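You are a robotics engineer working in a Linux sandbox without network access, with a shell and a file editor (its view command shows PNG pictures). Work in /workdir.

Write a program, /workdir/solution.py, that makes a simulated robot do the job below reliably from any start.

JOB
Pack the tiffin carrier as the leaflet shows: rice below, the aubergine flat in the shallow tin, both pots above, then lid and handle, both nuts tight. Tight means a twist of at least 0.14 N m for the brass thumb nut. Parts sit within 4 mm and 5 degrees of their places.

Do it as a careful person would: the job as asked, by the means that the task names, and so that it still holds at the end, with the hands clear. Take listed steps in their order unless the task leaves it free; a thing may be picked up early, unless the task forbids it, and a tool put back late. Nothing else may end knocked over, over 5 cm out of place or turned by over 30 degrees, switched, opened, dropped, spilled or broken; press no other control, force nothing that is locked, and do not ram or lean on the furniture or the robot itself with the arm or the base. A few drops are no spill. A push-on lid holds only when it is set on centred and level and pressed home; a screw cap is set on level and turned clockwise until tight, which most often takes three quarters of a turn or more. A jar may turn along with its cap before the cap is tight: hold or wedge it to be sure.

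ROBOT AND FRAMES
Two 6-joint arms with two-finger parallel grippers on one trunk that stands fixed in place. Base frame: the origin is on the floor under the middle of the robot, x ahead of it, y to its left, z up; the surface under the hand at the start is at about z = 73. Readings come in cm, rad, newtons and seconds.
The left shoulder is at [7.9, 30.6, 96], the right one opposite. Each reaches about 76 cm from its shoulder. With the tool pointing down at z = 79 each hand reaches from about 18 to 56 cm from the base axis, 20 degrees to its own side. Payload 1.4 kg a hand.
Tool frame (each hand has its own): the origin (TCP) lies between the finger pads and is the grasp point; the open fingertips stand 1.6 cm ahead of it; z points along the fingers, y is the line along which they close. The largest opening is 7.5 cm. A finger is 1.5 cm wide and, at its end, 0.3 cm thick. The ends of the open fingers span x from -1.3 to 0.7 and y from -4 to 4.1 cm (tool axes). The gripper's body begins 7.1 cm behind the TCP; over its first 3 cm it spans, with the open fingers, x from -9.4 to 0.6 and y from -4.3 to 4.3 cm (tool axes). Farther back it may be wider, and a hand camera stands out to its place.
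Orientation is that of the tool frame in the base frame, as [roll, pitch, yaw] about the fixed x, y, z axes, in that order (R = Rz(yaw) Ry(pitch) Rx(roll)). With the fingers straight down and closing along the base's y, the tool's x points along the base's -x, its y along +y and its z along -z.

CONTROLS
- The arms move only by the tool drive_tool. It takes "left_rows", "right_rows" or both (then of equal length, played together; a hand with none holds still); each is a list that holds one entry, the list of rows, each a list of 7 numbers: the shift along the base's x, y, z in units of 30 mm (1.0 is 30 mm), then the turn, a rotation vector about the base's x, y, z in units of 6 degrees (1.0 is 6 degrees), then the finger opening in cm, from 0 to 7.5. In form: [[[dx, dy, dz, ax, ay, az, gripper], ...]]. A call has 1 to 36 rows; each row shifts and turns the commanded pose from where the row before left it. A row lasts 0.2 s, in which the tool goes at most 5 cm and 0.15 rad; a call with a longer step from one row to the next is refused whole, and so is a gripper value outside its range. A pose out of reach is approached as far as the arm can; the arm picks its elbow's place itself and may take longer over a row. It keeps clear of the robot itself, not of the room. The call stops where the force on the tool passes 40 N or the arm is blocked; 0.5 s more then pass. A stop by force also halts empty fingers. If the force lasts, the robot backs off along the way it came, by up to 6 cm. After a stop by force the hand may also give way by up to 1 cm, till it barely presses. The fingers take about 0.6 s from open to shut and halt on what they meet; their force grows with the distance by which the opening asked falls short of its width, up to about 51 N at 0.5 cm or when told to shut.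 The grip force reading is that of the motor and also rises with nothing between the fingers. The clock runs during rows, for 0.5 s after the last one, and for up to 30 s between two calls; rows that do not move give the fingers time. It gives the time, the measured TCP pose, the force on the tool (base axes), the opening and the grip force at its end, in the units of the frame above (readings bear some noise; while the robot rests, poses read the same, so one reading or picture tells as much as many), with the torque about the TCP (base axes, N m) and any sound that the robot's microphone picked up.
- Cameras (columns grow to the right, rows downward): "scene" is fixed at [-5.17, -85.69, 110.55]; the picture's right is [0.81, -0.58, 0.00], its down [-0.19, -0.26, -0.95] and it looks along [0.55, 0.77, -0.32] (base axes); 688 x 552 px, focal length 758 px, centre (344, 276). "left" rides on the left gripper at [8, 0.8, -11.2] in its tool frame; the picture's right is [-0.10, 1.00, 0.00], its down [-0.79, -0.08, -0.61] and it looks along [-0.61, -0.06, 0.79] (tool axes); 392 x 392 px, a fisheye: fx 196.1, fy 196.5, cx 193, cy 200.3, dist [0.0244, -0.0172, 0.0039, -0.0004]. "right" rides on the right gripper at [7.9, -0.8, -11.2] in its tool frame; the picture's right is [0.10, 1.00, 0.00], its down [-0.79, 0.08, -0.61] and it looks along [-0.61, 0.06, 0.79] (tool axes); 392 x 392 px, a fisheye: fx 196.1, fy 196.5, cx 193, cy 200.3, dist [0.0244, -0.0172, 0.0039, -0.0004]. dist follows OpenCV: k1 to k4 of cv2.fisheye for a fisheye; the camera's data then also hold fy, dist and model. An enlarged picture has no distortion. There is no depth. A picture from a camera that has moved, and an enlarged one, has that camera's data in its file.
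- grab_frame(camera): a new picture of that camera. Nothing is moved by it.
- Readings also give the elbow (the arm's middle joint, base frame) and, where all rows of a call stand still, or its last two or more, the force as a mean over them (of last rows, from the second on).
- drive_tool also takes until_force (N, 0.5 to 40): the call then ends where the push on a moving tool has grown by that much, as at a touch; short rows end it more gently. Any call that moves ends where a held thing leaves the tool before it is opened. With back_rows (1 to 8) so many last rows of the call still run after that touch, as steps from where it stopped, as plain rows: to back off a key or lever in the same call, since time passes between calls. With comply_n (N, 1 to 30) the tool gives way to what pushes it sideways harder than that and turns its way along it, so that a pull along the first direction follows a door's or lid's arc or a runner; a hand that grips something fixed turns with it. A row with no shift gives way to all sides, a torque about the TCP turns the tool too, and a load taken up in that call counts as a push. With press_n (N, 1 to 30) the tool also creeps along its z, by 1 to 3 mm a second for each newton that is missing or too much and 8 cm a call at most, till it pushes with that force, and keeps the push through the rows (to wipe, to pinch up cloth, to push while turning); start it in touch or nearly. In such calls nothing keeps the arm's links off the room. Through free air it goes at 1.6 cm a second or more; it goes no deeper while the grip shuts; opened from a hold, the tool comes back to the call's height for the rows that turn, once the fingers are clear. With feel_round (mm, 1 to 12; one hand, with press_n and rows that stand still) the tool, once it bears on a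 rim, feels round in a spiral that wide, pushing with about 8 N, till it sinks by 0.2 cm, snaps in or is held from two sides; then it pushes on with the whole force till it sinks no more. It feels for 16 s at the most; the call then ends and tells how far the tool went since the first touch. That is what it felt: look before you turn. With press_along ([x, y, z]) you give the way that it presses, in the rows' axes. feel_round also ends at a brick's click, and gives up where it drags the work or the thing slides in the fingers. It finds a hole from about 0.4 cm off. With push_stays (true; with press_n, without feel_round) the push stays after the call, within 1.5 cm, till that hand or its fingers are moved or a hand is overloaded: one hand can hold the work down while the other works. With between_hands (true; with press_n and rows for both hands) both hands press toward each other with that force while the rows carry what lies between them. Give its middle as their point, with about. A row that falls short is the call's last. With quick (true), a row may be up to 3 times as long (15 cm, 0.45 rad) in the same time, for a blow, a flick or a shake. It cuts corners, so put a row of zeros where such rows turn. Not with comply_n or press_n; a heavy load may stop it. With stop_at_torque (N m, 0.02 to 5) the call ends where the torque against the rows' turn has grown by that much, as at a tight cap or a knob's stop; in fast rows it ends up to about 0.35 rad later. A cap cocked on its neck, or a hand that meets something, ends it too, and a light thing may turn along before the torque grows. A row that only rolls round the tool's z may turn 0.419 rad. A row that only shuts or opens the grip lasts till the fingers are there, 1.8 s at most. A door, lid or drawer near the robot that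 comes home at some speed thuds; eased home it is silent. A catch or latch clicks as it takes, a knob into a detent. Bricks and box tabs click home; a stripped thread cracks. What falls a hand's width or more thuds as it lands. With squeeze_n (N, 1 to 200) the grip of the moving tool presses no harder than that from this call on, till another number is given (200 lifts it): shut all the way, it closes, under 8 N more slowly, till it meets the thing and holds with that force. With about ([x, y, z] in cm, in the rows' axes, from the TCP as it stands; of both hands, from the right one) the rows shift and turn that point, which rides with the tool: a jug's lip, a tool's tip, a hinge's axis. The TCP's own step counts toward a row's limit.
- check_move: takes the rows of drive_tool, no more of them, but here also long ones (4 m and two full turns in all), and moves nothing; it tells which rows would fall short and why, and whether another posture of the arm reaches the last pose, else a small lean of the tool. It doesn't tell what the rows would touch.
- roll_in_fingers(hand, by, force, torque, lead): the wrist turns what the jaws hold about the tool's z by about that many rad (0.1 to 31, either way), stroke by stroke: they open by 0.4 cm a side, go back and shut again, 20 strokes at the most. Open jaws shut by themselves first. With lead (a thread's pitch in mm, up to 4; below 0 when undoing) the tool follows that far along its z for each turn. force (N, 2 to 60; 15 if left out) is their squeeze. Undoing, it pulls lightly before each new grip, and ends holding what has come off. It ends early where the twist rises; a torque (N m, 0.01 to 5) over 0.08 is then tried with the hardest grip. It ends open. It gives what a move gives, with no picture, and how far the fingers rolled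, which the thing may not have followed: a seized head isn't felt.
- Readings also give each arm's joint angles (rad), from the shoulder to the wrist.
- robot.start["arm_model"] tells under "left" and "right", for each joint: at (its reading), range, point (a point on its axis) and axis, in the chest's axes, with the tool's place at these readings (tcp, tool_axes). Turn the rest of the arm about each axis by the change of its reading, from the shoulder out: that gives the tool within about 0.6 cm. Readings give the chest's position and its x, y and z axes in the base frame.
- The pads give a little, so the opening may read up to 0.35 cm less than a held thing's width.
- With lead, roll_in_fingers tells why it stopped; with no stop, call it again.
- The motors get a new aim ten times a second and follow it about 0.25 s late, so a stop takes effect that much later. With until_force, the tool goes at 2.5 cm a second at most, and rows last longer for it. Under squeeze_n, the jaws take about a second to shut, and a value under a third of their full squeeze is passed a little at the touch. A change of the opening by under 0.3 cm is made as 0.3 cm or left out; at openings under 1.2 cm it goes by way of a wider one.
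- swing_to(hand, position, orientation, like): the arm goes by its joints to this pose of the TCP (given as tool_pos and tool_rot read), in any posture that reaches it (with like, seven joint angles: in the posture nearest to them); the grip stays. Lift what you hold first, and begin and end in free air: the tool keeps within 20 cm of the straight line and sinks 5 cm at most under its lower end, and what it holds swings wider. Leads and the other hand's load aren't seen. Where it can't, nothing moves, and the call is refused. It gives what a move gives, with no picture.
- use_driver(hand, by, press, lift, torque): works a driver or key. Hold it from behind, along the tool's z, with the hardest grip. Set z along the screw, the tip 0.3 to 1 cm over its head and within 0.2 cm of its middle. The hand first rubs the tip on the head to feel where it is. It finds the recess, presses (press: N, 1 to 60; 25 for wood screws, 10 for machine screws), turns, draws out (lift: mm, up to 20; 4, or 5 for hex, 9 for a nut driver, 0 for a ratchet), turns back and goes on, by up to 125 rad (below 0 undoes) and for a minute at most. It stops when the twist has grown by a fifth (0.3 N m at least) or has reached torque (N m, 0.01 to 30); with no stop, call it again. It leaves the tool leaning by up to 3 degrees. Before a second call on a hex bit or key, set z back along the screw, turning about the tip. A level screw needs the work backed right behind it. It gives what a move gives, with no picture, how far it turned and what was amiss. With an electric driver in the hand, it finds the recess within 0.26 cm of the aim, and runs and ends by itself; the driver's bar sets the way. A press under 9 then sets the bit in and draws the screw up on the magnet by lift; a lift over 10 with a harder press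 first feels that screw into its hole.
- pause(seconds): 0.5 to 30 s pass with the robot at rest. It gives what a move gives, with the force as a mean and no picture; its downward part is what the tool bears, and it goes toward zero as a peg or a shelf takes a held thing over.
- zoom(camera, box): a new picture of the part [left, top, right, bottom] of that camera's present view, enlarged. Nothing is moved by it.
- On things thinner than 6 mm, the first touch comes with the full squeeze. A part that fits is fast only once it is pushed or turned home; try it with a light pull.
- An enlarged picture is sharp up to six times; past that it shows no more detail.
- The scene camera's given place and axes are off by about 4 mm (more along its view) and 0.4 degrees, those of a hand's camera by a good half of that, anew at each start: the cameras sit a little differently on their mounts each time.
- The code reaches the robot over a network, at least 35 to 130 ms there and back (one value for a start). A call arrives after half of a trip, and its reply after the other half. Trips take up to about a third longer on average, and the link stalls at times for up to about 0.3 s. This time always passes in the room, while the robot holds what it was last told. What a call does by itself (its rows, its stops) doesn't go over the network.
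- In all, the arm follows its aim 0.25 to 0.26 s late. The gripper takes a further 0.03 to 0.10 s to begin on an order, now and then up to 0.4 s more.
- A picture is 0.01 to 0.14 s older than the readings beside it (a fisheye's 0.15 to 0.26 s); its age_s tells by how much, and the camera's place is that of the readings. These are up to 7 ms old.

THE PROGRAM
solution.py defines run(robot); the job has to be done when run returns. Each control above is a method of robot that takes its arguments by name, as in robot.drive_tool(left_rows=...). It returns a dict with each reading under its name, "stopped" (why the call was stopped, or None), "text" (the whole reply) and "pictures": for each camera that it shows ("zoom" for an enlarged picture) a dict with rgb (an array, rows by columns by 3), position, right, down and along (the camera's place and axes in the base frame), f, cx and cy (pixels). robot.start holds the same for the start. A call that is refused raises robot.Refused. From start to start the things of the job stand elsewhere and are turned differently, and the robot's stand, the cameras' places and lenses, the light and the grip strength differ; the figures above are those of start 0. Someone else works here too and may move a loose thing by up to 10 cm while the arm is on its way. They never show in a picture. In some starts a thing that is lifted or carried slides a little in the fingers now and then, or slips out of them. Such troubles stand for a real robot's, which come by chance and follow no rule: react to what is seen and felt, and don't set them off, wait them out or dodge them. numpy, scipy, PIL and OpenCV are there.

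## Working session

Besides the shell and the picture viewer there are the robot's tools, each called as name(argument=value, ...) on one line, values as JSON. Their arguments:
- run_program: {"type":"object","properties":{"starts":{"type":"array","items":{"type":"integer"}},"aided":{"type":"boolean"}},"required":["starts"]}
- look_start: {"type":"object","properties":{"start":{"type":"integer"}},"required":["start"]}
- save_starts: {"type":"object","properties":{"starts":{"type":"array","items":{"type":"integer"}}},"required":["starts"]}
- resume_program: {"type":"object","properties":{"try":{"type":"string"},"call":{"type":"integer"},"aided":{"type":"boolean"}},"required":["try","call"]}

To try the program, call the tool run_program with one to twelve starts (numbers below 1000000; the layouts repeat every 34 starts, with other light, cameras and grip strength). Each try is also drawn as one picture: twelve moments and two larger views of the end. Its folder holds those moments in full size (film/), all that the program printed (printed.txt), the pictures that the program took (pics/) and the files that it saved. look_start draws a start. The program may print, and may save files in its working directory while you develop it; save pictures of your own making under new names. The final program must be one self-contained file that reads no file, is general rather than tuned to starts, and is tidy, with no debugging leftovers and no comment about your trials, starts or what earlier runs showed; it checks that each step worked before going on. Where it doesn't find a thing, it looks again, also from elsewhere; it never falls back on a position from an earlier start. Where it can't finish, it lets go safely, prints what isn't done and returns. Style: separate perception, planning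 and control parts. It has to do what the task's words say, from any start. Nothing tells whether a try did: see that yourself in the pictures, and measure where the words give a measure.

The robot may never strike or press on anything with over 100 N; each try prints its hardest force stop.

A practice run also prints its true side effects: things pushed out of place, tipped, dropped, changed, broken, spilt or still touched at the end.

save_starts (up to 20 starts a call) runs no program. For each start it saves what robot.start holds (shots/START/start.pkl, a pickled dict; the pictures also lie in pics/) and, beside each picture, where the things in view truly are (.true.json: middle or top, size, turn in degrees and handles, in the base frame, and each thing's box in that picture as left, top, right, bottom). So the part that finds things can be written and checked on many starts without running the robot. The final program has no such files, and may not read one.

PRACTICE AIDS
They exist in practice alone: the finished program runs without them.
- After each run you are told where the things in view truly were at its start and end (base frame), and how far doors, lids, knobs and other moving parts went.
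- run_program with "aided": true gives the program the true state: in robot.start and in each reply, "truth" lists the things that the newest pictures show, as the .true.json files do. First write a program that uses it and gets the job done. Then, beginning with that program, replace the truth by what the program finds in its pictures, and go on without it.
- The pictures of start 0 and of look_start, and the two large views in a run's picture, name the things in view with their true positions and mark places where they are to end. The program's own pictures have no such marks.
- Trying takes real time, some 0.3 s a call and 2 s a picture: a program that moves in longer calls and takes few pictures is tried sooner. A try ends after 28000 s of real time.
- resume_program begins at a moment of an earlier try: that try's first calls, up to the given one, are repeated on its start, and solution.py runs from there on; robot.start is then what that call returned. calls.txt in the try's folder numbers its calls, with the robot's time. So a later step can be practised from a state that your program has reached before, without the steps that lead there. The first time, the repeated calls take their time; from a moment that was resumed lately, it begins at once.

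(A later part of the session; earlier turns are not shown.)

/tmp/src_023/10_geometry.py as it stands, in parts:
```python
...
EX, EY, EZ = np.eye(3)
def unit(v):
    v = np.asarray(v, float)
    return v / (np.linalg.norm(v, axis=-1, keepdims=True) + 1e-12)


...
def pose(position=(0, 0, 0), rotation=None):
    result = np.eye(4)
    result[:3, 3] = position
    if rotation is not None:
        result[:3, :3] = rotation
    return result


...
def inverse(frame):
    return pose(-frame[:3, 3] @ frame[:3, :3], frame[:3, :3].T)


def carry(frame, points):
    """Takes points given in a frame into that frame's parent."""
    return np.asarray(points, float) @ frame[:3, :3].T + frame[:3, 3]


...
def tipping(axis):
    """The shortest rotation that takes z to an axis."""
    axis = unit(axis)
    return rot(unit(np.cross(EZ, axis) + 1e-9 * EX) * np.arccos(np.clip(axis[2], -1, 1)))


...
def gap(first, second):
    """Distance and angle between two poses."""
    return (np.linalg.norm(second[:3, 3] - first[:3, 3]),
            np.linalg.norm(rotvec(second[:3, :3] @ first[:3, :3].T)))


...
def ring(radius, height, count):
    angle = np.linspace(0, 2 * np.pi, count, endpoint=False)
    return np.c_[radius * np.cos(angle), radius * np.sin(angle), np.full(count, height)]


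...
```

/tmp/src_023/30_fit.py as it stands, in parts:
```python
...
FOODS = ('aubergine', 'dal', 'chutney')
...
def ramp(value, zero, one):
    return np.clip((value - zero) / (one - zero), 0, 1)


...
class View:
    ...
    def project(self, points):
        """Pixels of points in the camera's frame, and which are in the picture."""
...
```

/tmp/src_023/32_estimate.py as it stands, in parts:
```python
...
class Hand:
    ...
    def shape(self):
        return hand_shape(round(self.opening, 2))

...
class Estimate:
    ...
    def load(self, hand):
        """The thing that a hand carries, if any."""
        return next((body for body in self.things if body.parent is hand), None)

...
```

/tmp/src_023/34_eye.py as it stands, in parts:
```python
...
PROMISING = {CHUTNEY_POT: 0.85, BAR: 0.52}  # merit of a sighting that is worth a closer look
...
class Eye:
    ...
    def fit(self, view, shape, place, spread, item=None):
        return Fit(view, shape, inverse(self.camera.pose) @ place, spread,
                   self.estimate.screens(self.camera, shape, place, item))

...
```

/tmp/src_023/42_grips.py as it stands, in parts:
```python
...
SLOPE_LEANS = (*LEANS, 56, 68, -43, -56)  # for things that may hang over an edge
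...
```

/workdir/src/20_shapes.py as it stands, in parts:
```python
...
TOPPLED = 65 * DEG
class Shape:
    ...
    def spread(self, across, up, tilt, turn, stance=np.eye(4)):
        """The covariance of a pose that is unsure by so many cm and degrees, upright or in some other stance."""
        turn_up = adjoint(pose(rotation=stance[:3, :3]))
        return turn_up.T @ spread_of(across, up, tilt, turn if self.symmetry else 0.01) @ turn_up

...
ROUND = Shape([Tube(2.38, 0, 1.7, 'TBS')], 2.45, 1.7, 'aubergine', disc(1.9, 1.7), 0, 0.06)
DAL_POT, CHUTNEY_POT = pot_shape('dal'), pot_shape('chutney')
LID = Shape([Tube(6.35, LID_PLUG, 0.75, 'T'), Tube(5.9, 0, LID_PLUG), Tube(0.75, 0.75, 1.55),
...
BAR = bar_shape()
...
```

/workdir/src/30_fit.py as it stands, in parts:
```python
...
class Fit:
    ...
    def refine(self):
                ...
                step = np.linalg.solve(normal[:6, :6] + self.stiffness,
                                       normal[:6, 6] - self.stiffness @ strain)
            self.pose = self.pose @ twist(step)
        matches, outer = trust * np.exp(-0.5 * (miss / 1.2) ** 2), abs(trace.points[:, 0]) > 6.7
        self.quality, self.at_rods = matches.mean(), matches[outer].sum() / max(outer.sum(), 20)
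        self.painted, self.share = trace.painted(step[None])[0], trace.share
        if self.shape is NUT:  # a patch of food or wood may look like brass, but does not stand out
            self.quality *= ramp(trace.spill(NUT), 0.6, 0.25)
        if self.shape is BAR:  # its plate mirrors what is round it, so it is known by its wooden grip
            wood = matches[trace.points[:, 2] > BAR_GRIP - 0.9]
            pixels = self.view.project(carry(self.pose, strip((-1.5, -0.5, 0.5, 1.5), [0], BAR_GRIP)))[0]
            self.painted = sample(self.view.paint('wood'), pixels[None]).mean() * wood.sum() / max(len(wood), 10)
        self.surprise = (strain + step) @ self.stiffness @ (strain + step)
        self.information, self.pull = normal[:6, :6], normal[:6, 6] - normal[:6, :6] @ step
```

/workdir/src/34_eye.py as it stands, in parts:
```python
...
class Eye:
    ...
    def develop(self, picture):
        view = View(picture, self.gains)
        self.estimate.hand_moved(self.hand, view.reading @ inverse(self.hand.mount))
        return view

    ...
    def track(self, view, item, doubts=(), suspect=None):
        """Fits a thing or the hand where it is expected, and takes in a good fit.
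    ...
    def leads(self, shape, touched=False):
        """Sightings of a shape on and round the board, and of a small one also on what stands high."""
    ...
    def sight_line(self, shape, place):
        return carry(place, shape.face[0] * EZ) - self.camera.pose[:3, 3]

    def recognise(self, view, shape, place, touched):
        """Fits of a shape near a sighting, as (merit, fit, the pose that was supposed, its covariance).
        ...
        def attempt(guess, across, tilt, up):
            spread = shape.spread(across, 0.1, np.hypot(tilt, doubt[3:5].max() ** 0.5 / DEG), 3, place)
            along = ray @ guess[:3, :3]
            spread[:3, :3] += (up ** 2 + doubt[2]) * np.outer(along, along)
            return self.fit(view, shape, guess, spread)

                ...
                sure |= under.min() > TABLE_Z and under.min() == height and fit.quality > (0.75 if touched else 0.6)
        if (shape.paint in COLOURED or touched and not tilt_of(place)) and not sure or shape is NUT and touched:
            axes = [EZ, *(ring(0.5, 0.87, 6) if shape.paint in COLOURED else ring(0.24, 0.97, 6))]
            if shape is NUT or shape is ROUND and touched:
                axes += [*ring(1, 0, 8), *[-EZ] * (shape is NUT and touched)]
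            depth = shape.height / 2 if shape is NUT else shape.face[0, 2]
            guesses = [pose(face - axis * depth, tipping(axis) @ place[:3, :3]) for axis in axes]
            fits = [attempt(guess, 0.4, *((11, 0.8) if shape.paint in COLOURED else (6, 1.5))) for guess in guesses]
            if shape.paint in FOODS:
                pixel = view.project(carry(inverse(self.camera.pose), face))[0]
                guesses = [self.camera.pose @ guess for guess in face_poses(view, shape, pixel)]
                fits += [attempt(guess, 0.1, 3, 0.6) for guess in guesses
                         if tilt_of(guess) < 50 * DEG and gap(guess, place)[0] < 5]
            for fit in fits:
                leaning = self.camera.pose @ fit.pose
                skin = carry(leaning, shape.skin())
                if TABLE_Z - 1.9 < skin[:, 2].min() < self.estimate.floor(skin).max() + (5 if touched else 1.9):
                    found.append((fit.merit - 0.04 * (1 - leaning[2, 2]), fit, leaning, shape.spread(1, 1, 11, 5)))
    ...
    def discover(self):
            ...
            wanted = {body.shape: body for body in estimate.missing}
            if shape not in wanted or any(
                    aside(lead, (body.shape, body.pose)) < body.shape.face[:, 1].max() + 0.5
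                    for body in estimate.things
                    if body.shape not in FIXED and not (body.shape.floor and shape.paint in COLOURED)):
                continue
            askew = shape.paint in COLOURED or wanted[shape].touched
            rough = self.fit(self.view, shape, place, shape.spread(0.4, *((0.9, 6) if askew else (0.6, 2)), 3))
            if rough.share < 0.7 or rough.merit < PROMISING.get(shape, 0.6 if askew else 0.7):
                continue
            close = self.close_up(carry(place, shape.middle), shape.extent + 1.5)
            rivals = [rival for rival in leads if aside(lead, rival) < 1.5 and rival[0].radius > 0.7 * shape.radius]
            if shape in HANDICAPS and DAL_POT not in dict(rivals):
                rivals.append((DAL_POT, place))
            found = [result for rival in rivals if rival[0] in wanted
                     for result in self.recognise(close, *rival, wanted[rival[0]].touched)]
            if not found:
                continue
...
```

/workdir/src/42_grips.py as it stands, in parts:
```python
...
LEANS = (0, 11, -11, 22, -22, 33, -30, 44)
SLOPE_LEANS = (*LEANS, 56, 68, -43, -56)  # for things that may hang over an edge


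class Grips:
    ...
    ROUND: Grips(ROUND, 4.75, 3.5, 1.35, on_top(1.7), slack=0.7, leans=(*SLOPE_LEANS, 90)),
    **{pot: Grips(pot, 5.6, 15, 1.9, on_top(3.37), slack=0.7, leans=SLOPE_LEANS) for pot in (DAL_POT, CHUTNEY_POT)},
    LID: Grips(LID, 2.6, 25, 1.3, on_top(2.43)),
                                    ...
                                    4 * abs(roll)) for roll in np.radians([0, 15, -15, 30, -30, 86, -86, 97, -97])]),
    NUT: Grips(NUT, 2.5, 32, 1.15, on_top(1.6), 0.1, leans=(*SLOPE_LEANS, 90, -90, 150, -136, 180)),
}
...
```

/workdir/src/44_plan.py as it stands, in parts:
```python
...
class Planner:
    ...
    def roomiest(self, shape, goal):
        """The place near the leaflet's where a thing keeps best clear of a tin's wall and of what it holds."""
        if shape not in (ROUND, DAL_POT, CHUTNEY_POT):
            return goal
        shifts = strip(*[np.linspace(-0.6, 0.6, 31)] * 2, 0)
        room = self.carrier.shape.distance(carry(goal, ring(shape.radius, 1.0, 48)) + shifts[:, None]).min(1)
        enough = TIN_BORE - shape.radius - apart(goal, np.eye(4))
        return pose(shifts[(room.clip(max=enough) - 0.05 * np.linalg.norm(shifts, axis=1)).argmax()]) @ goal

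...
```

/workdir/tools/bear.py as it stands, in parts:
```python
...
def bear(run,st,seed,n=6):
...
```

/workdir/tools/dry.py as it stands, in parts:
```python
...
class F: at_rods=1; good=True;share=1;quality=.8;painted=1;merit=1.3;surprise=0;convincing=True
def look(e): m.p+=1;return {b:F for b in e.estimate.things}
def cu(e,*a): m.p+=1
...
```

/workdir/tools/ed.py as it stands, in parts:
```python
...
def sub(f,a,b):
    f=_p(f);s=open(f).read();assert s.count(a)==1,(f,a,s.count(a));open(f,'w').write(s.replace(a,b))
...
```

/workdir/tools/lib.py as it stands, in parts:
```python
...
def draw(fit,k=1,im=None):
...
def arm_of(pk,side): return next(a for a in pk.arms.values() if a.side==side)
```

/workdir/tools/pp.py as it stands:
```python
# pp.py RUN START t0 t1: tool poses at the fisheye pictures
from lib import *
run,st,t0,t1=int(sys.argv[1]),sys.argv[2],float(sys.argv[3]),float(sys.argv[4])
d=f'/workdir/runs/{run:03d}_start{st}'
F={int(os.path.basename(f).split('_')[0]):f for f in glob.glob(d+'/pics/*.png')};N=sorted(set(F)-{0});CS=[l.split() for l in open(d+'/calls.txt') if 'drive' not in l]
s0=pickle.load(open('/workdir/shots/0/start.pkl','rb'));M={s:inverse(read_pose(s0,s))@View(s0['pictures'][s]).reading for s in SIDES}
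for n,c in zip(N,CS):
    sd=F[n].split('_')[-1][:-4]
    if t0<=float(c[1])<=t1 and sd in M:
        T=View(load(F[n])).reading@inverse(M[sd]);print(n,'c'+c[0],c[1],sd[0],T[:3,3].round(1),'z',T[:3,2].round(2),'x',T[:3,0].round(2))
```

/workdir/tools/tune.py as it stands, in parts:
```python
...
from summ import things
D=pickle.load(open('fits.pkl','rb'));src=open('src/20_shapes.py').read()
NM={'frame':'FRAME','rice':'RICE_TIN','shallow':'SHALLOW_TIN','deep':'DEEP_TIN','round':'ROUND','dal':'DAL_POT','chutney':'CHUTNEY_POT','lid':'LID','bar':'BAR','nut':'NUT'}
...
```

```bash
cd /workdir/tools; sed -i 's/^def look(e):/def look(e,d=()):/' dry.py
python3 pp.py 23 2012 560 700 | cut -c1-130 | head -24
python3 - <<'E'
import json,glob
for s in (2012,2036):
  seen={}
  for f in glob.glob(f'/workdir/shots/{s}/pics/*.true.json'):
    j=json.load(open(f));j=j if isinstance(j,list) else j.get('things',j)
    for t in j: seen[t['name']]=(t['centre'],t.get('size'))
  print(s,[(k,v) for k,v in seen.items() if any(w in k for w in ('pot','board','table','frame'))])
E
cat > _a.py <<'E'
from bear import *
q,x,pk=bear(23,2036,0,6);E=pk.estimate;print(q,E.board.pose[:3,3])
d='/workdir/runs/023_start2036/pics/'
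fs=[f for f in sorted(glob.glob(d+'*.png')) if 'zoom' not in f and int(os.path.basename(f).split('_')[0])>=560]
C=np.array([41.7,-20.7,77.0])
for f in fs:
    e=arm_of(pk,f.split('_')[-1][:-4]).eye;e.view=e.develop(load(f));e.track(e.view,E.board)
    px,sh=e.view.project(carry(inverse(e.camera.pose),C))
    if not sh: continue
    ray=unit(C-e.camera.pose[:3,3])
    L=[(round(float(s),2),round(float(np.linalg.norm(np.cross(e.sight_line(DAL_POT,p),ray))),1),p) for s,p in e.leads(DAL_POT,True)]
    L=[(s,a,round(float(e.fit(e.view,DAL_POT,p,DAL_POT.spread(.4,.9,6,3)).merit),2)) for s,a,p in L if a<4]
    print(os.path.basename(f),px.round(),ray,np.linalg.norm(C-e.camera.pose[:3,3]).round(),L)
E
timeout 200 python3 _a.py
```

```text
500 c456 561.7 l [33.9 16.3 99.1] z [ 0.19 -0.11 -0.98] x [-0.86  0.47 -0.22]
502 c458 565.5 l [25.5 27.6 99.6] z [ 0.37 -0.72 -0.58] x [-0.31  0.49 -0.81]
504 c460 568.9 r [ 52.  -14.9 100.1] z [ 0.51  0.28 -0.81] x [-0.67 -0.47 -0.58]
506 c462 572.4 r [ 52.4 -39.6 100.2] z [ 0.56 -0.03 -0.83] x [-0.83 -0.07 -0.55]
508 c464 576.2 r [ 28.9 -25.3  98.8] z [ 0.29  0.73 -0.62] x [-0.14 -0.61 -0.78]
511 c466 579.9 l [51.9 15.8 99.5] z [ 0.44 -0.28 -0.85] x [-0.74  0.43 -0.52]
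513 c468 582.8 l [45.3 28.  98.8] z [ 0.48 -0.01 -0.88] x [-0.88 -0.01 -0.48]
515 c470 585.9 l [34.1 39.4 99.4] z [ 0.44  0.27 -0.85] x [-0.74 -0.43 -0.52]
519 c474 589.9 l [51.4 40.3 99. ] z [ 0.5   0.02 -0.86] x [-0.86 -0.04 -0.5 ]
522 c477 594.1 l [25.5 27.4 99.4] z [ 0.37 -0.72 -0.58] x [-0.31  0.5  -0.81]
524 c479 597.0 r [ 34.1 -14.9  99.8] z [ 0.04  0.27 -0.96] x [ 0.09 -0.96 -0.27]
530 c485 602.0 r [ 34.1 -15.3  99.6] z [ 0.04  0.24 -0.97] x [ 0.07 -0.97 -0.24]
533 c488 609.5 r [ 45.7 -21.4  99.8] z [ 0.5  -0.27 -0.82] x [-0.73  0.37 -0.57]
538 c492 614.5 r [ 34.2 -34.2  99.8] z [ 0.3  -0.49 -0.82] x [-0.45  0.69 -0.57]
540 c494 619.9 r [ 28.8 -25.7  99. ] z [ 0.3   0.73 -0.61] x [-0.14 -0.6  -0.79]
542 c496 623.6 l [51.8  9.8 99.5] z [ 0.24 -0.48 -0.84] x [-0.43  0.73 -0.54]
544 c498 627.3 l [27.8 10.3 99. ] z [ 0.49  0.   -0.87] x [-0.87  0.   -0.49]
546 c500 631.4 l [25.6 27.9 99.4] z [ 0.39 -0.72 -0.58] x [-0.32  0.49 -0.81]
548 c502 635.9 r [ 51.7  -8.7 100.4] z [ 0.53 -0.25 -0.81] x [-0.72  0.37 -0.59]
550 c504 639.3 r [ 52.1 -33.7  99.7] z [ 0.3  -0.49 -0.82] x [-0.45  0.68 -0.58]
553 c506 644.6 r [ 28.7 -25.6  98.9] z [ 0.3   0.73 -0.61] x [-0.13 -0.6  -0.79]
555 c508 648.1 l [51.7 27.6 99.7] z [ 0.25 -0.49 -0.84] x [-0.43  0.72 -0.55]
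557 c510 650.5 l [45.5 33.7 98.8] z [ 0.23 -0.46 -0.86] x [-0.47  0.72 -0.51]
559 c512 654.2 l [27.4 44.9 99.6] z [ 0.52 -0.03 -0.86] x [-0.86  0.   -0.52]
2012 [('tiffin frame', ([56.3, 2.2, 82.8], [17.2, 13.2, 17.2])), ('dal pot', ([65.0, -39.3, 75.3], [5.6, 5.6, 3.4])), ('chutney pot', ([36.1, -28.5, 75.9], [5.6, 5.6, 3.4])), ('green styling board', ([51.3, 2.2, 73.6], [78.0, 38.0, 1.2]))]
2036 [('tiffin frame', ([41.1, 6.3, 82.8], [17.2, 13.2, 17.2])), ('dal pot', ([45.3, -35.6, 74.7], [5.6, 5.6, 3.4])), ('chutney pot', ([38.6, -27.8, 75.9], [5.6, 5.6, 3.4])), ('green styling board', ([36.1, 6.2, 73.6], [78.0, 38.0, 1.2]))]
[0, 70, 76, 74, 86, 73] [36.02  5.8  73.  ]
562_right.png [200. 124.] [ 0.5   0.04 -0.86] 37.0 [(0.68, 0.9, 0.49)]
564_right.png [175. 120.] [ 0.46  0.19 -0.87] 37.0 [(0.63, 0.4, 0.54), (0.44, 3.4, 0.25)]
566_right.png [279.  73.] [ 0.42  0.4  -0.81] 35.0 [(0.66, 0.8, 0.58)]
569_right.png [322. 102.] [ 0.62  0.1  -0.78] 41.0 [(0.66, 0.9, 0.57)]
571_right.png [215.   9.] [ 0.08  0.23 -0.97] 30.0 [(0.47, 0.5, 0.5)]
573_right.png [64. 86.] [ 0.61 -0.03 -0.79] 40.0 [(0.75, 0.9, 0.58)]
576_right.png [126.  74.] [ 0.51  0.54 -0.66] 39.0 [(0.7, 1.3, 0.55), (0.65, 1.3, 0.56)]
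578_left.png [129. 156.] [ 0.47 -0.71 -0.52] 53.0 []
580_left.png [ 44. 151.] [ 0.13 -0.86 -0.49] 58.0 []
582_left.png [197. 227.] [ 0.38 -0.79 -0.47] 66.0 []
584_left.png [  8. 170.] [ 0.29 -0.83 -0.48] 67.0 []
590_left.png [224. 116.] [ 0.3  -0.88 -0.37] 61.0 []
592_right.png [171. 128.] [ 0.33  0.44 -0.84] 38.0 [(0.62, 0.5, 0.64)]
598_right.png [188. 132.] [ 0.47 -0.25 -0.85] 38.0 [(0.46, 1.3, 0.43)]
603_right.png [240.   7.] [ 0.26  0.04 -0.97] 30.0 []
605_right.png [266. 209.] [ 0.57  0.42 -0.71] 48.0 []
607_right.png [125.  25.] [ 0.42 -0.12 -0.9 ] 32.0 [(0.47, 1.0, 0.53)]
609_right.png [234. 203.] [ 0.53 -0.39 -0.75] 45.0 []
612_right.png [123.  73.] [ 0.52  0.54 -0.67] 38.0 [(0.78, 1.3, 0.6), (0.62, 1.3, 0.55)]
614_left.png [165. 165.] [ 0.25 -0.84 -0.49] 58.0 []
616_left.png [ 17. 110.] [ 0.31 -0.76 -0.57] 49.0 []
627_left.png [222. 114.] [ 0.31 -0.88 -0.36] 61.0 []
629_right.png [211.  82.] [ 0.24 -0.23 -0.94] 34.0 [(0.56, 1.0, 0.42)]
631_right.png [150. 122.] [ 0.2   0.48 -0.86] 37.0 [(0.64, 0.1, 0.51)]
633_right.png [288. 128.] [ 0.11  0.62 -0.77] 41.0 [(0.65, 0.9, 0.62)]
636_right.png [121. 177.] [ 0.32  0.5  -0.8 ] 43.0 [(0.57, 0.5, 0.66)]
639_right.png [118.  96.] [ 0.35 -0.59 -0.73] 39.0 []
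642_right.png [103.  20.] [ 0.42  0.26 -0.87] 32.0 [(0.46, 0.3, 0.67)]
644_right.png [124.  71.] [ 0.5   0.55 -0.67] 38.0 [(0.71, 1.4, 0.56), (0.62, 1.2, 0.59)]
646_left.png [237. 178.] [ 0.15 -0.74 -0.66] 48.0 [(0.53, 1.5, 0.57)]
656_left.png [ 84. 238.] [ 0.34 -0.86 -0.37] 85.0 []
658_left.png [227. 114.] [ 0.3  -0.88 -0.36] 61.0 []
```

```bash
cd /workdir/tools; cat > _e.py <<'E'
from ed import *
sub('20_shapes',"DAL_POT, CHUTNEY_POT = pot_shape","POTS = DAL_POT, CHUTNEY_POT = pot_shape")
sub('44_plan',"if shape not in (ROUND, DAL_POT, CHUTNEY_POT):","if shape not in (ROUND, *POTS):")
sub('42_grips',"leans=SLOPE_LEANS) for pot in (DAL_POT, CHUTNEY_POT)}","leans=TUMBLED_LEANS) for pot in POTS}")
sub('42_grips',"leans=(*SLOPE_LEANS, 90, -90, 150, -136, 180))","leans=TUMBLED_LEANS)")
sub('42_grips',"may hang over an edge\n","may hang over an edge\nTUMBLED_LEANS = (*SLOPE_LEANS, 90, -90, 150, -136, 180)\n")
sub('30_fit','''        if self.shape is BAR:  # its plate mirrors''','''        if self.shape in POTS:  # no food is to be expected of one that faces away
            self.painted = max(self.painted, 0.35 * ramp(unit(inverse(self.pose)[:3, 3])[2], 0.5, -0.2))
        if self.shape is BAR:  # its plate mirrors''')
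sub('34_eye','''            spread = shape.spread(across, 0.1, np.hypot(''','''            axial = across if gap(guess, place)[1] > TOPPLED else 0.1
            spread = shape.spread(across, axial, np.hypot(''')
sub('34_eye','''            if shape.paint in FOODS:
                pixel''','''            if shape in POTS and touched:
                fits += [attempt(pose(face - ray * sunk, tipping(axis)) @ pose(-shape.middle), 0.7, 11, 0.4)
                         for sunk, axes in ((0.8, ring(1, 0, 12)), (1.7, [-EZ])) for axis in axes]
            if shape.paint in FOODS:
                pixel''')
sub('34_eye','''            if rough.share < 0.7 or rough.merit < PROMISING.get(shape, 0.6 if askew else 0.7):
''','''            least = 0.42 if shape in POTS and wanted[shape].touched else PROMISING.get(shape, 0.6 if askew else 0.7)
            if rough.share < 0.7 or rough.merit < least:
''')
E
python3 _e.py; grep -n "def tipping" -A8 ../src/10_geometry.py
cat > _a.py <<'E'
from bear import *
st=int(sys.argv[1]);q,x,pk=bear(23,st,0,6);E=pk.estimate
d=f'/workdir/runs/023_start{st}/pics/'
fs=[f for f in sorted(glob.glob(d+'*.png')) if int(os.path.basename(f).split('_')[0])>=int(sys.argv[2])]
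C=np.array([41.7,-20.7,77.0]);S=DAL_POT if st==2036 else CHUTNEY_POT;ims=[];e=None;done=False
for f in fs:
    if 'zoom' not in f:
        e=arm_of(pk,f.split('_')[-1][:-4]).eye;last=f;done=False;continue
    if e is None: continue
    if not done: e.view=e.develop(load(last));e.track(e.view,E.board);LL=e.leads(S,True);done=True
    z=e.develop(load(f))
    L=[(np.linalg.norm(z.project(carry(inverse(e.camera.pose)@p,S.middle))[0]/z.size-.5),p) for s,p in LL]
    L=[l for l in L if l[0]<.25]
    if not L: continue
    p=min(L,key=lambda l:l[0])[1];t=time.time();R=sorted(e.recognise(z,S,p,True),key=lambda r:-r[0])
    if not R: continue
    m,fit,pl,sp=R[0];T=e.camera.pose@fit.pose
    print(os.path.basename(f),'%.1fs'%(time.time()-t),carry(T,S.middle),T[:3,2],'q %.2f p %.2f'%(fit.quality,fit.painted),fit.convincing,[round(float(r[0]),2) for r in R[:4]],flush=True)
    ims.append(cv2.resize(draw(fit),(250,250),interpolation=cv2.INTER_AREA))
    if len(ims)==18:break
ims+=[0*ims[0]]*(-len(ims)%6);cv2.imwrite(f'/workdir/pics/m{st}.jpg',np.vstack([np.hstack(ims[i:i+6]) for i in range(0,len(ims),6)]))
E
timeout 100 python3 _a.py 2012 470 > /tmp/o2 2>&1 & timeout 100 python3 _a.py 2036 560; wait; echo; cat /tmp/o2
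```

```text
103:def tipping(axis):
104-    """The shortest rotation that takes z to an axis."""
105-    axis = unit(axis)
106-    return rot(unit(np.cross(EZ, axis) + 1e-9 * EX) * np.arccos(np.clip(axis[2], -1, 1)))
107-
108-
109-def levelled(frame, height=0.0):
110-    return pose((*frame[:2, 3], height), tipping(frame[:3, 2]).T @ frame[:3, :3])
111-
567_zoom.png 0.7s [ 41.46 -20.76  75.43] [0.44 0.9  0.02] q 0.52 p 0.35 False [0.63, 0.63, 0.58, 0.56]
593_zoom.png 0.7s [ 37.59 -28.22  75.93] [ 0.    0.01 -1.  ] q 0.90 p 0.35 True [0.99, 0.84, 0.81, 0.77]
595_zoom.png 0.7s [ 19.84 -30.48  75.74] [ 0.01  1.   -0.01] q 0.42 p 0.32 False [0.54, 0.51, 0.48, 0.48]
596_zoom.png 0.7s [ 40.95 -20.97  76.95] [0.64 0.77 0.  ] q 0.91 p 0.35 True [1.03, 0.63, 0.63, 0.62]
634_zoom.png 0.7s [ 41.1  -20.99  76.95] [0.64 0.77 0.01] q 0.87 p 0.35 True [0.99, 0.61, 0.58, 0.57]
637_zoom.png 0.6s [ 41.79 -18.93  77.15] [-0.84  0.48  0.26] q 0.31 p 1.00 False [0.77, 0.74, 0.68, 0.68]

471_zoom.png 0.1s [ 36.   -28.51  75.93] [ 0.   -0.01  1.  ] q 0.92 p 1.00 True [1.46]
474_zoom.png 0.1s [ 36.03 -28.44  75.97] [ 0.01 -0.01  1.  ] q 0.93 p 1.00 True [1.48]
498_zoom.png 0.7s [42.95  0.38 77.71] [ 0.47 -0.87 -0.14] q 0.43 p 0.35 False [0.54, 0.44, 0.44, 0.42]
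516_zoom.png 0.6s [62.9  55.73 75.81] [0.14 0.12 0.98] q 0.38 p 0.84 False [0.8, 0.76, 0.73, 0.71]
517_zoom.png 0.6s [64.59 55.2  74.38] [-0.1   0.23 -0.97] q 0.54 p 0.75 False [0.82, 0.82, 0.73, 0.7]
520_zoom.png 0.6s [68.64 52.32 76.73] [-0.25  0.45  0.86] q 0.41 p 0.70 False [0.74, 0.73, 0.73, 0.73]
560_zoom.png 0.6s [65.82 53.41 74.72] [-0.19  0.21 -0.96] q 0.57 p 0.82 False [0.89, 0.78, 0.77, 0.72]
561_zoom.png 0.6s [70.19 50.53 77.39] [0.51 0.82 0.26] q 0.55 p 0.84 False [0.93, 0.89, 0.81, 0.81]
564_zoom.png 0.6s [71.45 50.65 74.41] [-0.48 -0.25  0.84] q 0.47 p 0.60 False [0.74, 0.73, 0.72, 0.72]
595_zoom.png 0.6s [71.54 50.82 74.71] [-0.  0.  1.] q 0.35 p 0.67 False [0.73, 0.73, 0.72, 0.72]
598_zoom.png 0.6s [63.14 49.49 76.19] [0.19 0.54 0.82] q 0.51 p 0.76 False [0.88, 0.7, 0.7, 0.69]
601_zoom.png 0.6s [72.21 50.08 75.58] [ 0.24  0.14 -0.96] q 0.62 p 0.74 False [0.9, 0.83, 0.82, 0.76]
```

View /workdir/pics/m2036.jpg

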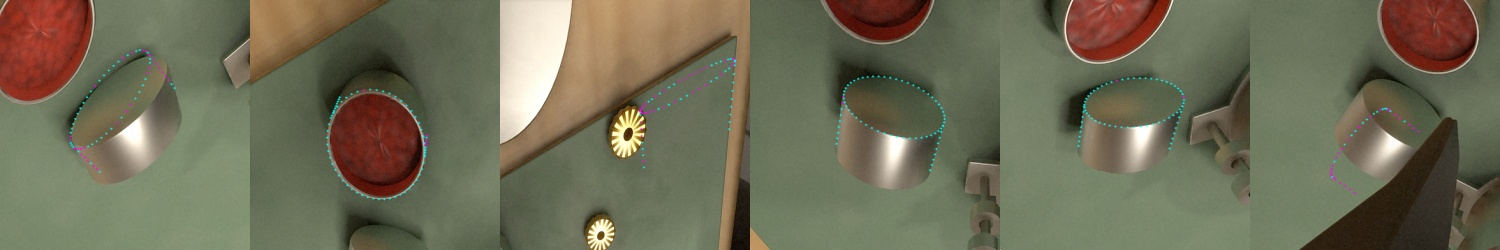

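```bash
cd /workdir; cat src/90_dev.py | cut -c1-220; ls -t probes | head -5; cat probes/$(ls -t probes | head -1); cat tools/dry.py | cut -c1-240
```

```text
# ---- development only ----
import os, sys, time, pickle, threading, traceback, re
np.set_printoptions(suppress=True, linewidth=220, precision=2)
class D: t0 = time.time(); log = None; n = 0; pic = 0; t = 0; truth = []; im = None; view = None; pk = None
_SH = {'frame':FRAME,'rice':RICE_TIN,'shallow':SHALLOW_TIN,'deep':DEEP_TIN,'round':ROUND,'dal':DAL_POT,'chutney':CHUTNEY_POT,'lid':LID,'bar':BAR,'nut':NUT,'platter':PLATTER,'board':BOARD}
def _nm(s): return next((k for k in _SH if _SH[k] is s), 'frame' if s.paint == 'any' else 'hand')
def L(*a): print(f'[c{D.n} p{D.pic} t{D.t:.0f} w{time.time()-D.t0:.0f} u{time.process_time():.0f}]', *a, file=D.log, flush=True)
def l(*a): print('   ', *a, file=D.log, flush=True)
class Proxy:
    def __init__(s, r): s.r = r; s.start = r.start; s.Refused = r.Refused; s.f = open('calls.pkl', 'wb'); pickle.dump(r.start, s.f)
    def __getattr__(s, n):
        def call(**k):
            x = getattr(s.r, n)(**k); D.n += 1; D.t = x.get('t', D.t); D.last = x; y = dict(x)
            if x.get('pictures'):
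                _flush(); D.pic += 1; D.truth = x.get('truth') or []
                y['pictures'] = {c: dict(p, rgb=cv2.imencode('.png', np.asarray(p['rgb']))[1]) for c, p in x['pictures'].items()}
            pickle.dump((n, k, y), s.f); s.f.flush()
            if x.get('stopped'): L('STOPPED', n, x['stopped'])
            if 'out of reach' in x.get('text', ''): L('SHORT', x['text'][x['text'].index('(row'):][:90].split('\n')[0])
            if re.search('sound|thud|heard|click', x.get('text', '')): L('SOUND', [q for q in x['text'].split('\n') if re.search('sound|thud|heard|click', q)])
            return x
        return call
def _flush():
    if D.im is not None: cv2.imwrite(f'dbg/{D.pic:03d}.jpg', D.im); l(f'p{D.pic}', D.line); D.im = None
def _draw(f, tag=''):
    if D.im is None: D.im = cv2.resize((255*(f.view.rgb[..., ::-1]/255)**.75).astype('u1'), None, fx=1.5, fy=1.5, interpolation=cv2.INTER_CUBIC); D.line = ''
    tr = f.trace()
    if tr:
        d, w = tr.offsets(2.5)
        for u, a, b in zip(tr.pixels, d, w):
            cv2.circle(D.im, tuple((((u+.5)*1.5-.5)*16).round().astype(int).tolist()), 13, ((255,255,0) if f.good else (0,255,255)) if b > 0 and abs(a) < 1.5 else (255,0,255), -1, cv2.LINE_AA, 4)
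        D.line += f"{tag}{_nm(f.shape)[:4]}{'' if f.good else '!'} {f.quality*100:.0f}" + (f"s{f.surprise:.0f}" if f.surprise > 9 else '') + (f"v{f.share*100:.0f}p{f.painted*100:.0f}" if not f.good or tag else '') + ' '
def _safe(f, *a, **k):
    try: f(*a, **k)
    except Exception as e: l('HOOK', repr(e)[:80])
def _wrap(c, n, pre=None, post=None):
    if not hasattr(c, n): return
    o = getattr(c, n)
    def g(*a, **k):
        if pre: _safe(pre, *a, **k)
        r = o(*a, **k)
        if post: _safe(post, r, *a, **k)
        return r
    setattr(c, n, g)
def _true(b):
    T = D.truth['things'] if isinstance(D.truth, dict) else D.truth
    return min([t for t in T if _nm(b.shape) in t['name'].split()], key=lambda t: np.linalg.norm(t['centre']-b.centre), default=None)
def _abs(b):
    t = _true(b)
    return f"{_nm(b.shape)} {b.centre.round(1)} t{tilt_of(b.pose)/DEG:.0f}" + (f" err{(b.centre-t['centre']).round(1)} T{t.get('tilt')}" if t else '')
def _rel(s, b):
    if b is s.carrier or apart(b.pose, s.carrier.pose) > 12: return _abs(b)
    e = inverse(s.carrier.pose) @ b.pose; t, f = _true(b), _true(s.carrier)
    out = f"{_nm(b.shape)} rel {e[:3,3]} ax{(e[:2,2]/DEG).round(1)} y{(yaw_of(e)/DEG+90)%180-90:.1f} sd{np.sqrt(np.diag(s.estimate.spread(b,s.carrier)))[:3]}"
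    if t and f: out += f" TRUE {(np.subtract(t['centre'], f['centre'])+EZ*8.6) @ s.carrier.pose[:3,:3]-e[:3,2]*b.shape.height/2} t{t['tilt']} y{(t['yaw']-f['yaw']+90)%180-90} F{f['centre']} {f['yaw']} {f['tilt']}"
    return out
_wrap(Eye, 'track', post=lambda f, *a: _draw(f, '~' if f.spread[0,0] > .12 and f.spread[2,2] > .12 and len(a) > 3 else ''))
_wrap(Eye, 'recognise', post=lambda r, *a: r and _draw(max(r, key=lambda x: x[0])[1], '?'))
def _d0(e, *a): D.miss = e.estimate.missing
def _d1(r, e, *a): L('discover', e.hand.side, '; '.join(_abs(b) for b in D.miss if b.known), '| missing', [_nm(b.shape) for b in e.estimate.missing])
_wrap(Eye, 'discover', _d0, _d1)
def _s0(*a, **k): D.ms = []
_wrap(Arm, 'settle', _s0, lambda r, a, t, tol, *x, **k: l(f's({tol})', ' '.join(m for m, _ in itertools.groupby(D.ms))))
_wrap(Arm, 'miss', post=lambda r, *a: getattr(D, 'ms', []).append(f'{np.linalg.norm(r[0]*(1,1,.5)):.2f}/{np.linalg.norm(r[1])/DEG:.1f}'))
_wrap(Arm, 'grip', post=lambda r, a, o, *x: o < 1 and l('grip', a.side, o, '->', a.hand.opening, D.last.get(a.side+'_grip_force')))
def _hp(a, t): return f"{a.side} {t[:3,3].round(1)} hd{heading(a.hand,t)/DEG:.0f} ln{np.arcsin(-t[2,0])/DEG:.0f} room{a.hand.room(t):.2f}"
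_wrap(Handler, 'travel', post=lambda r, s, a, t: l('went', _hp(a, t), 'off', np.round(gap(a.hand.pose, t), 2)))
_wrap(Handler, 'pick', lambda s, b, m, *x: L('PICK', b.name, _hp(s.arms[m.hand], b.pose @ m.grip), f'cost{m.cost:.1f}'))
_wrap(Handler, 'confirm', post=lambda r, s, a, b: L('confirm', _abs(b)))
_wrap(Handler, 'observe', post=lambda r, s, a, b, *x, **k: L('obs' if r else 'UNSEEN', _rel(s, b)))
_wrap(Handler, 'set_down', lambda s, a, b, p: L('SET DOWN', b.name, p[:3, 3]))
_wrap(Handler, 'release', lambda s, a, b, *x: L('release', _rel(s, b).split('TRUE')[0]))
_wrap(Packer, 'insert', lambda s, a, b, g: L('INSERT', b.name, _hp(a, s.aim(b, g, 0)[0])), lambda r, s, a, b, g: L('DONE', b.name))
_wrap(Planner, 'site', post=lambda r, *a: L('SITE', None if r[0] is None else (r[0][:2, 3], round(yaw_of(r[0])/DEG)), [b.name for b in r[1]]))
_wrap(Packer, '__init__', post=lambda r, s, *a: setattr(D, 'pk', s))
Failure.__init__ = lambda s, m: (Exception.__init__(s, m), L('SETBACK', m))[0]
class _P(pickle.Pickler):
    def persistent_id(s, o):
        if isinstance(o, Proxy) or o is getattr(D, 'robot', 0): return 'robot'
        if isinstance(o, type) and globals().get(o.__name__) is o: return 'G' + o.__name__
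        if isinstance(o, Shape): return next((k for k in _SH if _SH[k] is o), None)
class _U(pickle.Unpickler):
    def persistent_load(s, k): return D.robot if k == 'robot' else globals()[k[1:]] if k[0] == 'G' else _SH[k]
def _save(s, *a):
    for x in s.arms.values(): x.eye.view.layers.clear()
    with open(f'state_{D.n}.pkl', 'wb') as f: _P(f).dump(s)
    L('STEP', a[0].__name__, [_nm(x) for x in a if isinstance(x, Shape)])
_wrap(Packer, 'persist', _save)
_wrap(Packer, 'recover', lambda s: _save(s, s.recover))
_run = run
def run(robot):
    w = threading.Timer(WATCHDOG, lambda: (L('WATCHDOG'), os._exit(3))); w.daemon = True; w.start()
    os.makedirs('dbg', exist_ok=True); D.log = open('log.txt', 'w'); D.robot = Proxy(robot)
    m = re.search(r'start(\d+)', os.getcwd()); D.start = int(m.group(1)) if m else -1
    try: (PROBES.get(D.start) or PROBES.get('all') or _run)(D.robot)
    except Exception: L(traceback.format_exc()); print('CRASH', traceback.format_exc()[-100:])
    _flush(); L('END'); w.cancel()
PROBES = {}
def _unmerge(pk):
    for b in pk.estimate.bodies:
        if not hasattr(b, 'touched'): b.touched = False; b.failed_grips = []
        if not hasattr(b, 'kind'): b.kind = FRAME if b is pk.carrier else b.shape
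    if not hasattr(pk.carrier.shape, 'floor'): pk.carrier.shape.floor = pk.carrier.shape.face[0, 2] - 2.7
    if not hasattr(pk, 'packed'): pk.packed = [0] * (12 - len(pk.loose)); pk.site = pk.carrier.pose; pk.carrier_seen = True; pk.facing = np.eye(4)
    return pk
def _sw(r, a, st, **k):
    an = -st[:, 5].sum()
    D.truth = D.last.get('truth') or D.truth; n = D.pk.packed[-1]; t, f = _true(n), _true(D.pk.carrier)
    l(f'sw{an:.2f} T{a.torque:.2f}', t and f"y{t['yaw']:.0f} z{t['centre'][2]}", f and f"F{f['yaw']:.0f}")
_wrap(Arm, 'swivel', post=_sw)
_wrap(Eye, 'find_again', post=lambda r, e, b: l('again', b.known, _abs(b), round(yaw_of(b.pose)/DEG), (_true(b) or {}).get('yaw')))
_wrap(Planner, 'stroke', post=lambda r, p, h, n: l('stroke', h.side, f'{r.cost:.1f} {r.goal/DEG:.0f}'))
_wrap(Arm, 'press', post=lambda r, a, **k: l('PRESS', k, [q[-30:] for q in D.last['text'].split('\n') if 'first touch' in q]))
_wrap(Planner, 'opening', post=lambda r, *a: l(f'open{r:.1f}'))
tip.py
faults.py
stand.py
nut4.py
nut3.py
def _tip(robot):
    s = Packer(robot); s.persist(s.get_bearings); s.search([s.carrier, *s.loose]); s.set_up()
    b = next(x for x in s.loose if x.shape is BAR); pl = s.planner
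    def tip(a):
        s.search([b], b.centre); L('PROBE tip', a)
        t = pose(rotation=rot(EX * a * DEG)); t = raised(t, -carry(t, BAR.skin())[:, 2].min())
        sp = np.array([x @ turned(y) for x in pl.parking_spots(b)[D.start % 5::3] for y in (0, np.pi)])
        s.shift(b, cheapest(m for h in s.arms for m in pl.setting_down(h, b, sp @ t, pl.pick_costs(h, b))))
        return True
    def right():
        s.search([b], b.centre)
        if tilt_of(b.pose) < TOPPLED: L('PROBE upright'); return True
        s.shift(b, pl.righting(b))
    s.persist(tip, 50); s.persist(right)
PROBES = {'all': _tip}
# logic/planner dry run with ideal perception and an ideal arm
from lib import *
from summ import things
import signal
V=os.environ.get('V')
class Mock:
    class Refused(Exception):pass
    def __init__(s,n):
        s.start=pickle.load(open(f'/workdir/shots/{n}/start.pkl','rb'));s.r=dict(s.start);s.r.pop('pictures');s.t=0;s.p=0;s.c=0
    def drive_tool(s,**k):
        s.c+=1;s.t+=.6
        for side in SIDES:
            if side+'_rows' in k:
                T=read_pose(s.r,side);rows=k[side+'_rows'][0];s.t+=.2*len(rows);assert len(rows)<=36
                for r in rows:
                    q=3 if k.get('quick') else 1
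                    assert np.linalg.norm(r[:3])*3<5*q and np.linalg.norm(r[3:6])*6*DEG<(.419 if abs(unit(r[3:6])@T[:3,2])>.999 else .15*q) and 0<=r[6]<=7.5,r
                    T[:3,3]+=np.array(r[:3])*3;T[:3,:3]=rot(np.radians(r[3:6])*6)@T[:3,:3]
                s.r=dict(s.r);s.r[side+'_tool_pos']=T[:3,3];s.r[side+'_tool_rot']=Rotation.from_matrix(T[:3,:3]).as_euler('xyz');s.r[side+'_grip_width']=max(r[6],s.w);s.r['stopped']=None
                if k.get('press_n'):s.r[side+'_tool_pos']=T[:3,3]-1.2*EZ;s.k=0
                if k.get('stop_at_torque'):s.k+=1;s.r['stopped']='torque' if s.k>12 else None
                s.r[side+'_wrist_torque']=[0,0,.4*(s.k>12)]
        return s.r
    w=k=0
    def roll_in_fingers(s,**k): return dict(s.r,text='tight',stopped=None)
    def pause(s,**k): return s.r
class F: at_rods=1; good=True;share=1;quality=.8;painted=1;merit=1.3;surprise=0;convincing=True
def look(e,d=()): m.p+=1;return {b:F for b in e.estimate.things}
def cu(e,*a): m.p+=1
def fb(e):
    pl=[t for t in TR if 'platter' in t['name']][0]['centre'];e.estimate.put(e.estimate.board,upright(pl[0]+3.5,pl[1]-34.2,73),spread_of(0,0,0,0))
def disc_(e,*a):
    for b in e.estimate.missing:
        t=next((t for t in TR if shape_of(t['name']) is b.shape),None)
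        if b.touched: p=levelled(b.pose,e.estimate.floor([b.centre])[0])
        elif t is None:
            print('unseen',b.name,end=' ');p=PK.planner.parking_spots(b)[-1]
        else:
            TR.remove(t);p=true_pose(t)
            if t['tilt']:
                d=carry(inverse(e.estimate.board.pose),t['centre'])[:2]/BOARD_HALF;k=abs(d).argmax();ax=np.eye(3)[k]*np.sign(d[k])*np.sin(t['tilt']*DEG)+EZ*np.cos(t['tilt']*DEG)
                p=pose(t['centre']-ax*b.shape.height/2,tipping(ax))
        e.estimate.put(b,p,spread_of(0,0,0,0))
Eye.look=look;Eye.close_up=cu;Eye.track=Eye.examine=lambda *a:F;Eye.calibrate=lambda e:0;Eye.find_board=fb;Eye.find_platter=lambda e:0;Eye.discover=disc_
_pack=Packer.pack
def pack(s,sh,g):
    b=[b for b in s.loose if b.shape is sh][0]
    if os.environ.get('FALL') and sh is BAR and not hasattr(b,'fell'):
        sp=s.planner.parking_spots(b);b.touched=b.fell=True;b.local=sp[n%len(sp)]@turned(np.pi*(n%2))@FALLEN_BAR;print('FALL',b.centre.round(),round(s.planner.righting(b).cost,1),end=' ')
    return _pack(s,sh,g)
Packer.pack=pack
def wrapm(c,n,f):
    o=getattr(c,n)
    def g(*a,**k):
        t=time.process_time();r=o(*a,**k);TM[n]=TM.get(n,0)+time.process_time()-t;f(r,*a);return r
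    setattr(c,n,g)
def init(r,s,rb):
    global PK;PK=s
wrapm(Packer,'__init__',init)
wrapm(Planner,'site',lambda r,s,*a:print('site',None if r[0] is None else (*r[0][:2,3].round().astype(int).tolist(),round(yaw_of(r[0])/DEG)),[b.name for b in r[1]],end=' '))
def why(s,h,e):
    print('rests',[(k.side,v[:3,3].round(0),round(heading(k,v)/DEG)) for k,v in s.rests.items()],'hands',[k.pose[:3,3].round(0) for k in s.rests])
    for rise in (0,2.5,5,8,12,16):
        p=leg(h,h.pose,drawn_in(h,backed(h.pose,rise)));p=np.vstack([p,leg(h,p[-1],e)]);print(p[::8,:3,3].round().tolist());c,r=arm_balls(h,p,h.opening)
        print(rise,[(k,round(float(g.min()),1),int(g.argmin())) for k,o in enumerate(s.obstacles(h)) if (g:=clearance(c,r,*o)).min()<1.6],len(p),len(s.obstacles(h)),h.room(p).min().round(2))
def rt(r,s,h,e):
    if r is None and not os.environ.get('GO'):print('NOWAY',h.side,[(p[:3,3].round(1),round(heading(h,p)/DEG),round(np.arcsin(-p[2,0])/DEG),h.linkage.solve(p)[0].round(2),h.room(p).round(2)) for p in (h.pose,e)]);why(s,h,e);raise SystemExit
wrapm(Planner,'route',rt);wrapm(Planner,'lookouts',lambda *a:0);wrapm(Planner,'parking',lambda *a:0)
CO={}
def sb(s,msg):
    Exception.__init__(s,msg)
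    if 'no grip' in msg:
        b=next(b for b in PK.loose if b.name in msg);g=LEAFLET[len(PK.packed)][2];pl=PK.planner;gr=GRIPS[b.kind]
        print('NOGRIP',b.name,b.pose[:3,3],b.pose[:3,2],[(h.side,pl.pick_costs(h,b).min(0)[:11].round(1),descent_costs(h,PK.carrier.pose@g@gr.poses,OVER_RODS-g[2,3],gr.narrow,pl.obstacles(h,[b])).min(0)[:11].round(1)) for h in PK.arms]);rai
if not os.environ.get('GO'):Setback.__init__=sb
if V:wrapm(Planner,'watch',lambda r,s,*a:print([(t[:2,3].tolist(),round(heading(h,t)/DEG),round(np.arcsin(-t[2,0])/DEG),h.room(t).round(2).item()) for h,t in s.rests.items()]))
wrapm(Planner,'packing',lambda r,*a:CO.__setitem__(r.grip.tobytes()+r.hand.side.encode(),r.cost))
def pk(r,s,b,mv,*a):
    arm,g=s.arms[mv.hand],mv.grip
    print(f"{b.name[:4]}:{arm.side[0]}{round(np.arcsin(-g[2,0])/DEG):d}/{CO.get(g.tobytes()+arm.side.encode(),0):.1f}",end=' ');CO.clear()
_pk0=Handler.pick
def pick(s,b,*a): m.w=GRIPS[b.kind].width;return _pk0(s,b,*a)
Handler.pick=pick;wrapm(Handler,'pick',pk);wrapm(Handler,'set_down',lambda r,s,a,b,p:print('>',end=' '))
IM=[]
wrapm(Planner,'stroke',lambda r,p,h,n:print(f'S{r.goal/DEG:.0f}/{r.cost:.0f}',end=' ') if np.isfinite(r.cost) else 0)
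def px(p):return np.c_[200-3.3*p[:,1],260-3.3*p[:,0]].astype('i4')
def dr(sh,p,c):cv2.polylines(IM[-1],[cv2.convexHull(px(carry(p,sh.skin())))],True,c,1,cv2.LINE_AA)
def ds(r,s,*a):
    IM.append(np.full((260,400,3),255,'u1'));cv2.putText(IM[-1],str(n),(5,20),0,.7,(0,0,0))
    for b in s.estimate.things:dr(b.shape,b.pose,(0,0,0))
    for h in s.estimate.hands:cv2.circle(IM[-1],px(h.linkage.base[None])[0].tolist(),int(3.3*45),(200,200,200))
    if r[0] is not None:dr(FRAME,r[0],(0,0,255))
wrapm(Planner,'site',ds);wrapm(Handler,'set_down',lambda r,s,a,b,p:dr(b.shape,p,(255,0,0)) if b.shape is not FRAME else 0)
if os.environ.get('DEV'):
    exec(open('/workdir/src/90_dev.py').read());WATCHDOG=999
    if os.environ['DEV']!='1':exec(open('/workdir/'+os.environ['DEV']).read())
for n in map(int,sys.argv[1:]):
    os.makedirs(f'/tmp/dry/start{n}',exist_ok=True);os.chdir(f'/tmp/dry/start{n}')
    signal.alarm(400);TM={};TR=things(n);m=Mock(n);print(n,end=' ')
    try:run(m)
    except SystemExit:pass
    print(f'| {m.t:.0f}s {m.c}c {m.p}p',{k:round(v) for k,v in TM.items()} if V else '',flush=True)
if IM:mont(IM,'/workdir/pics/m.jpg',4)
```

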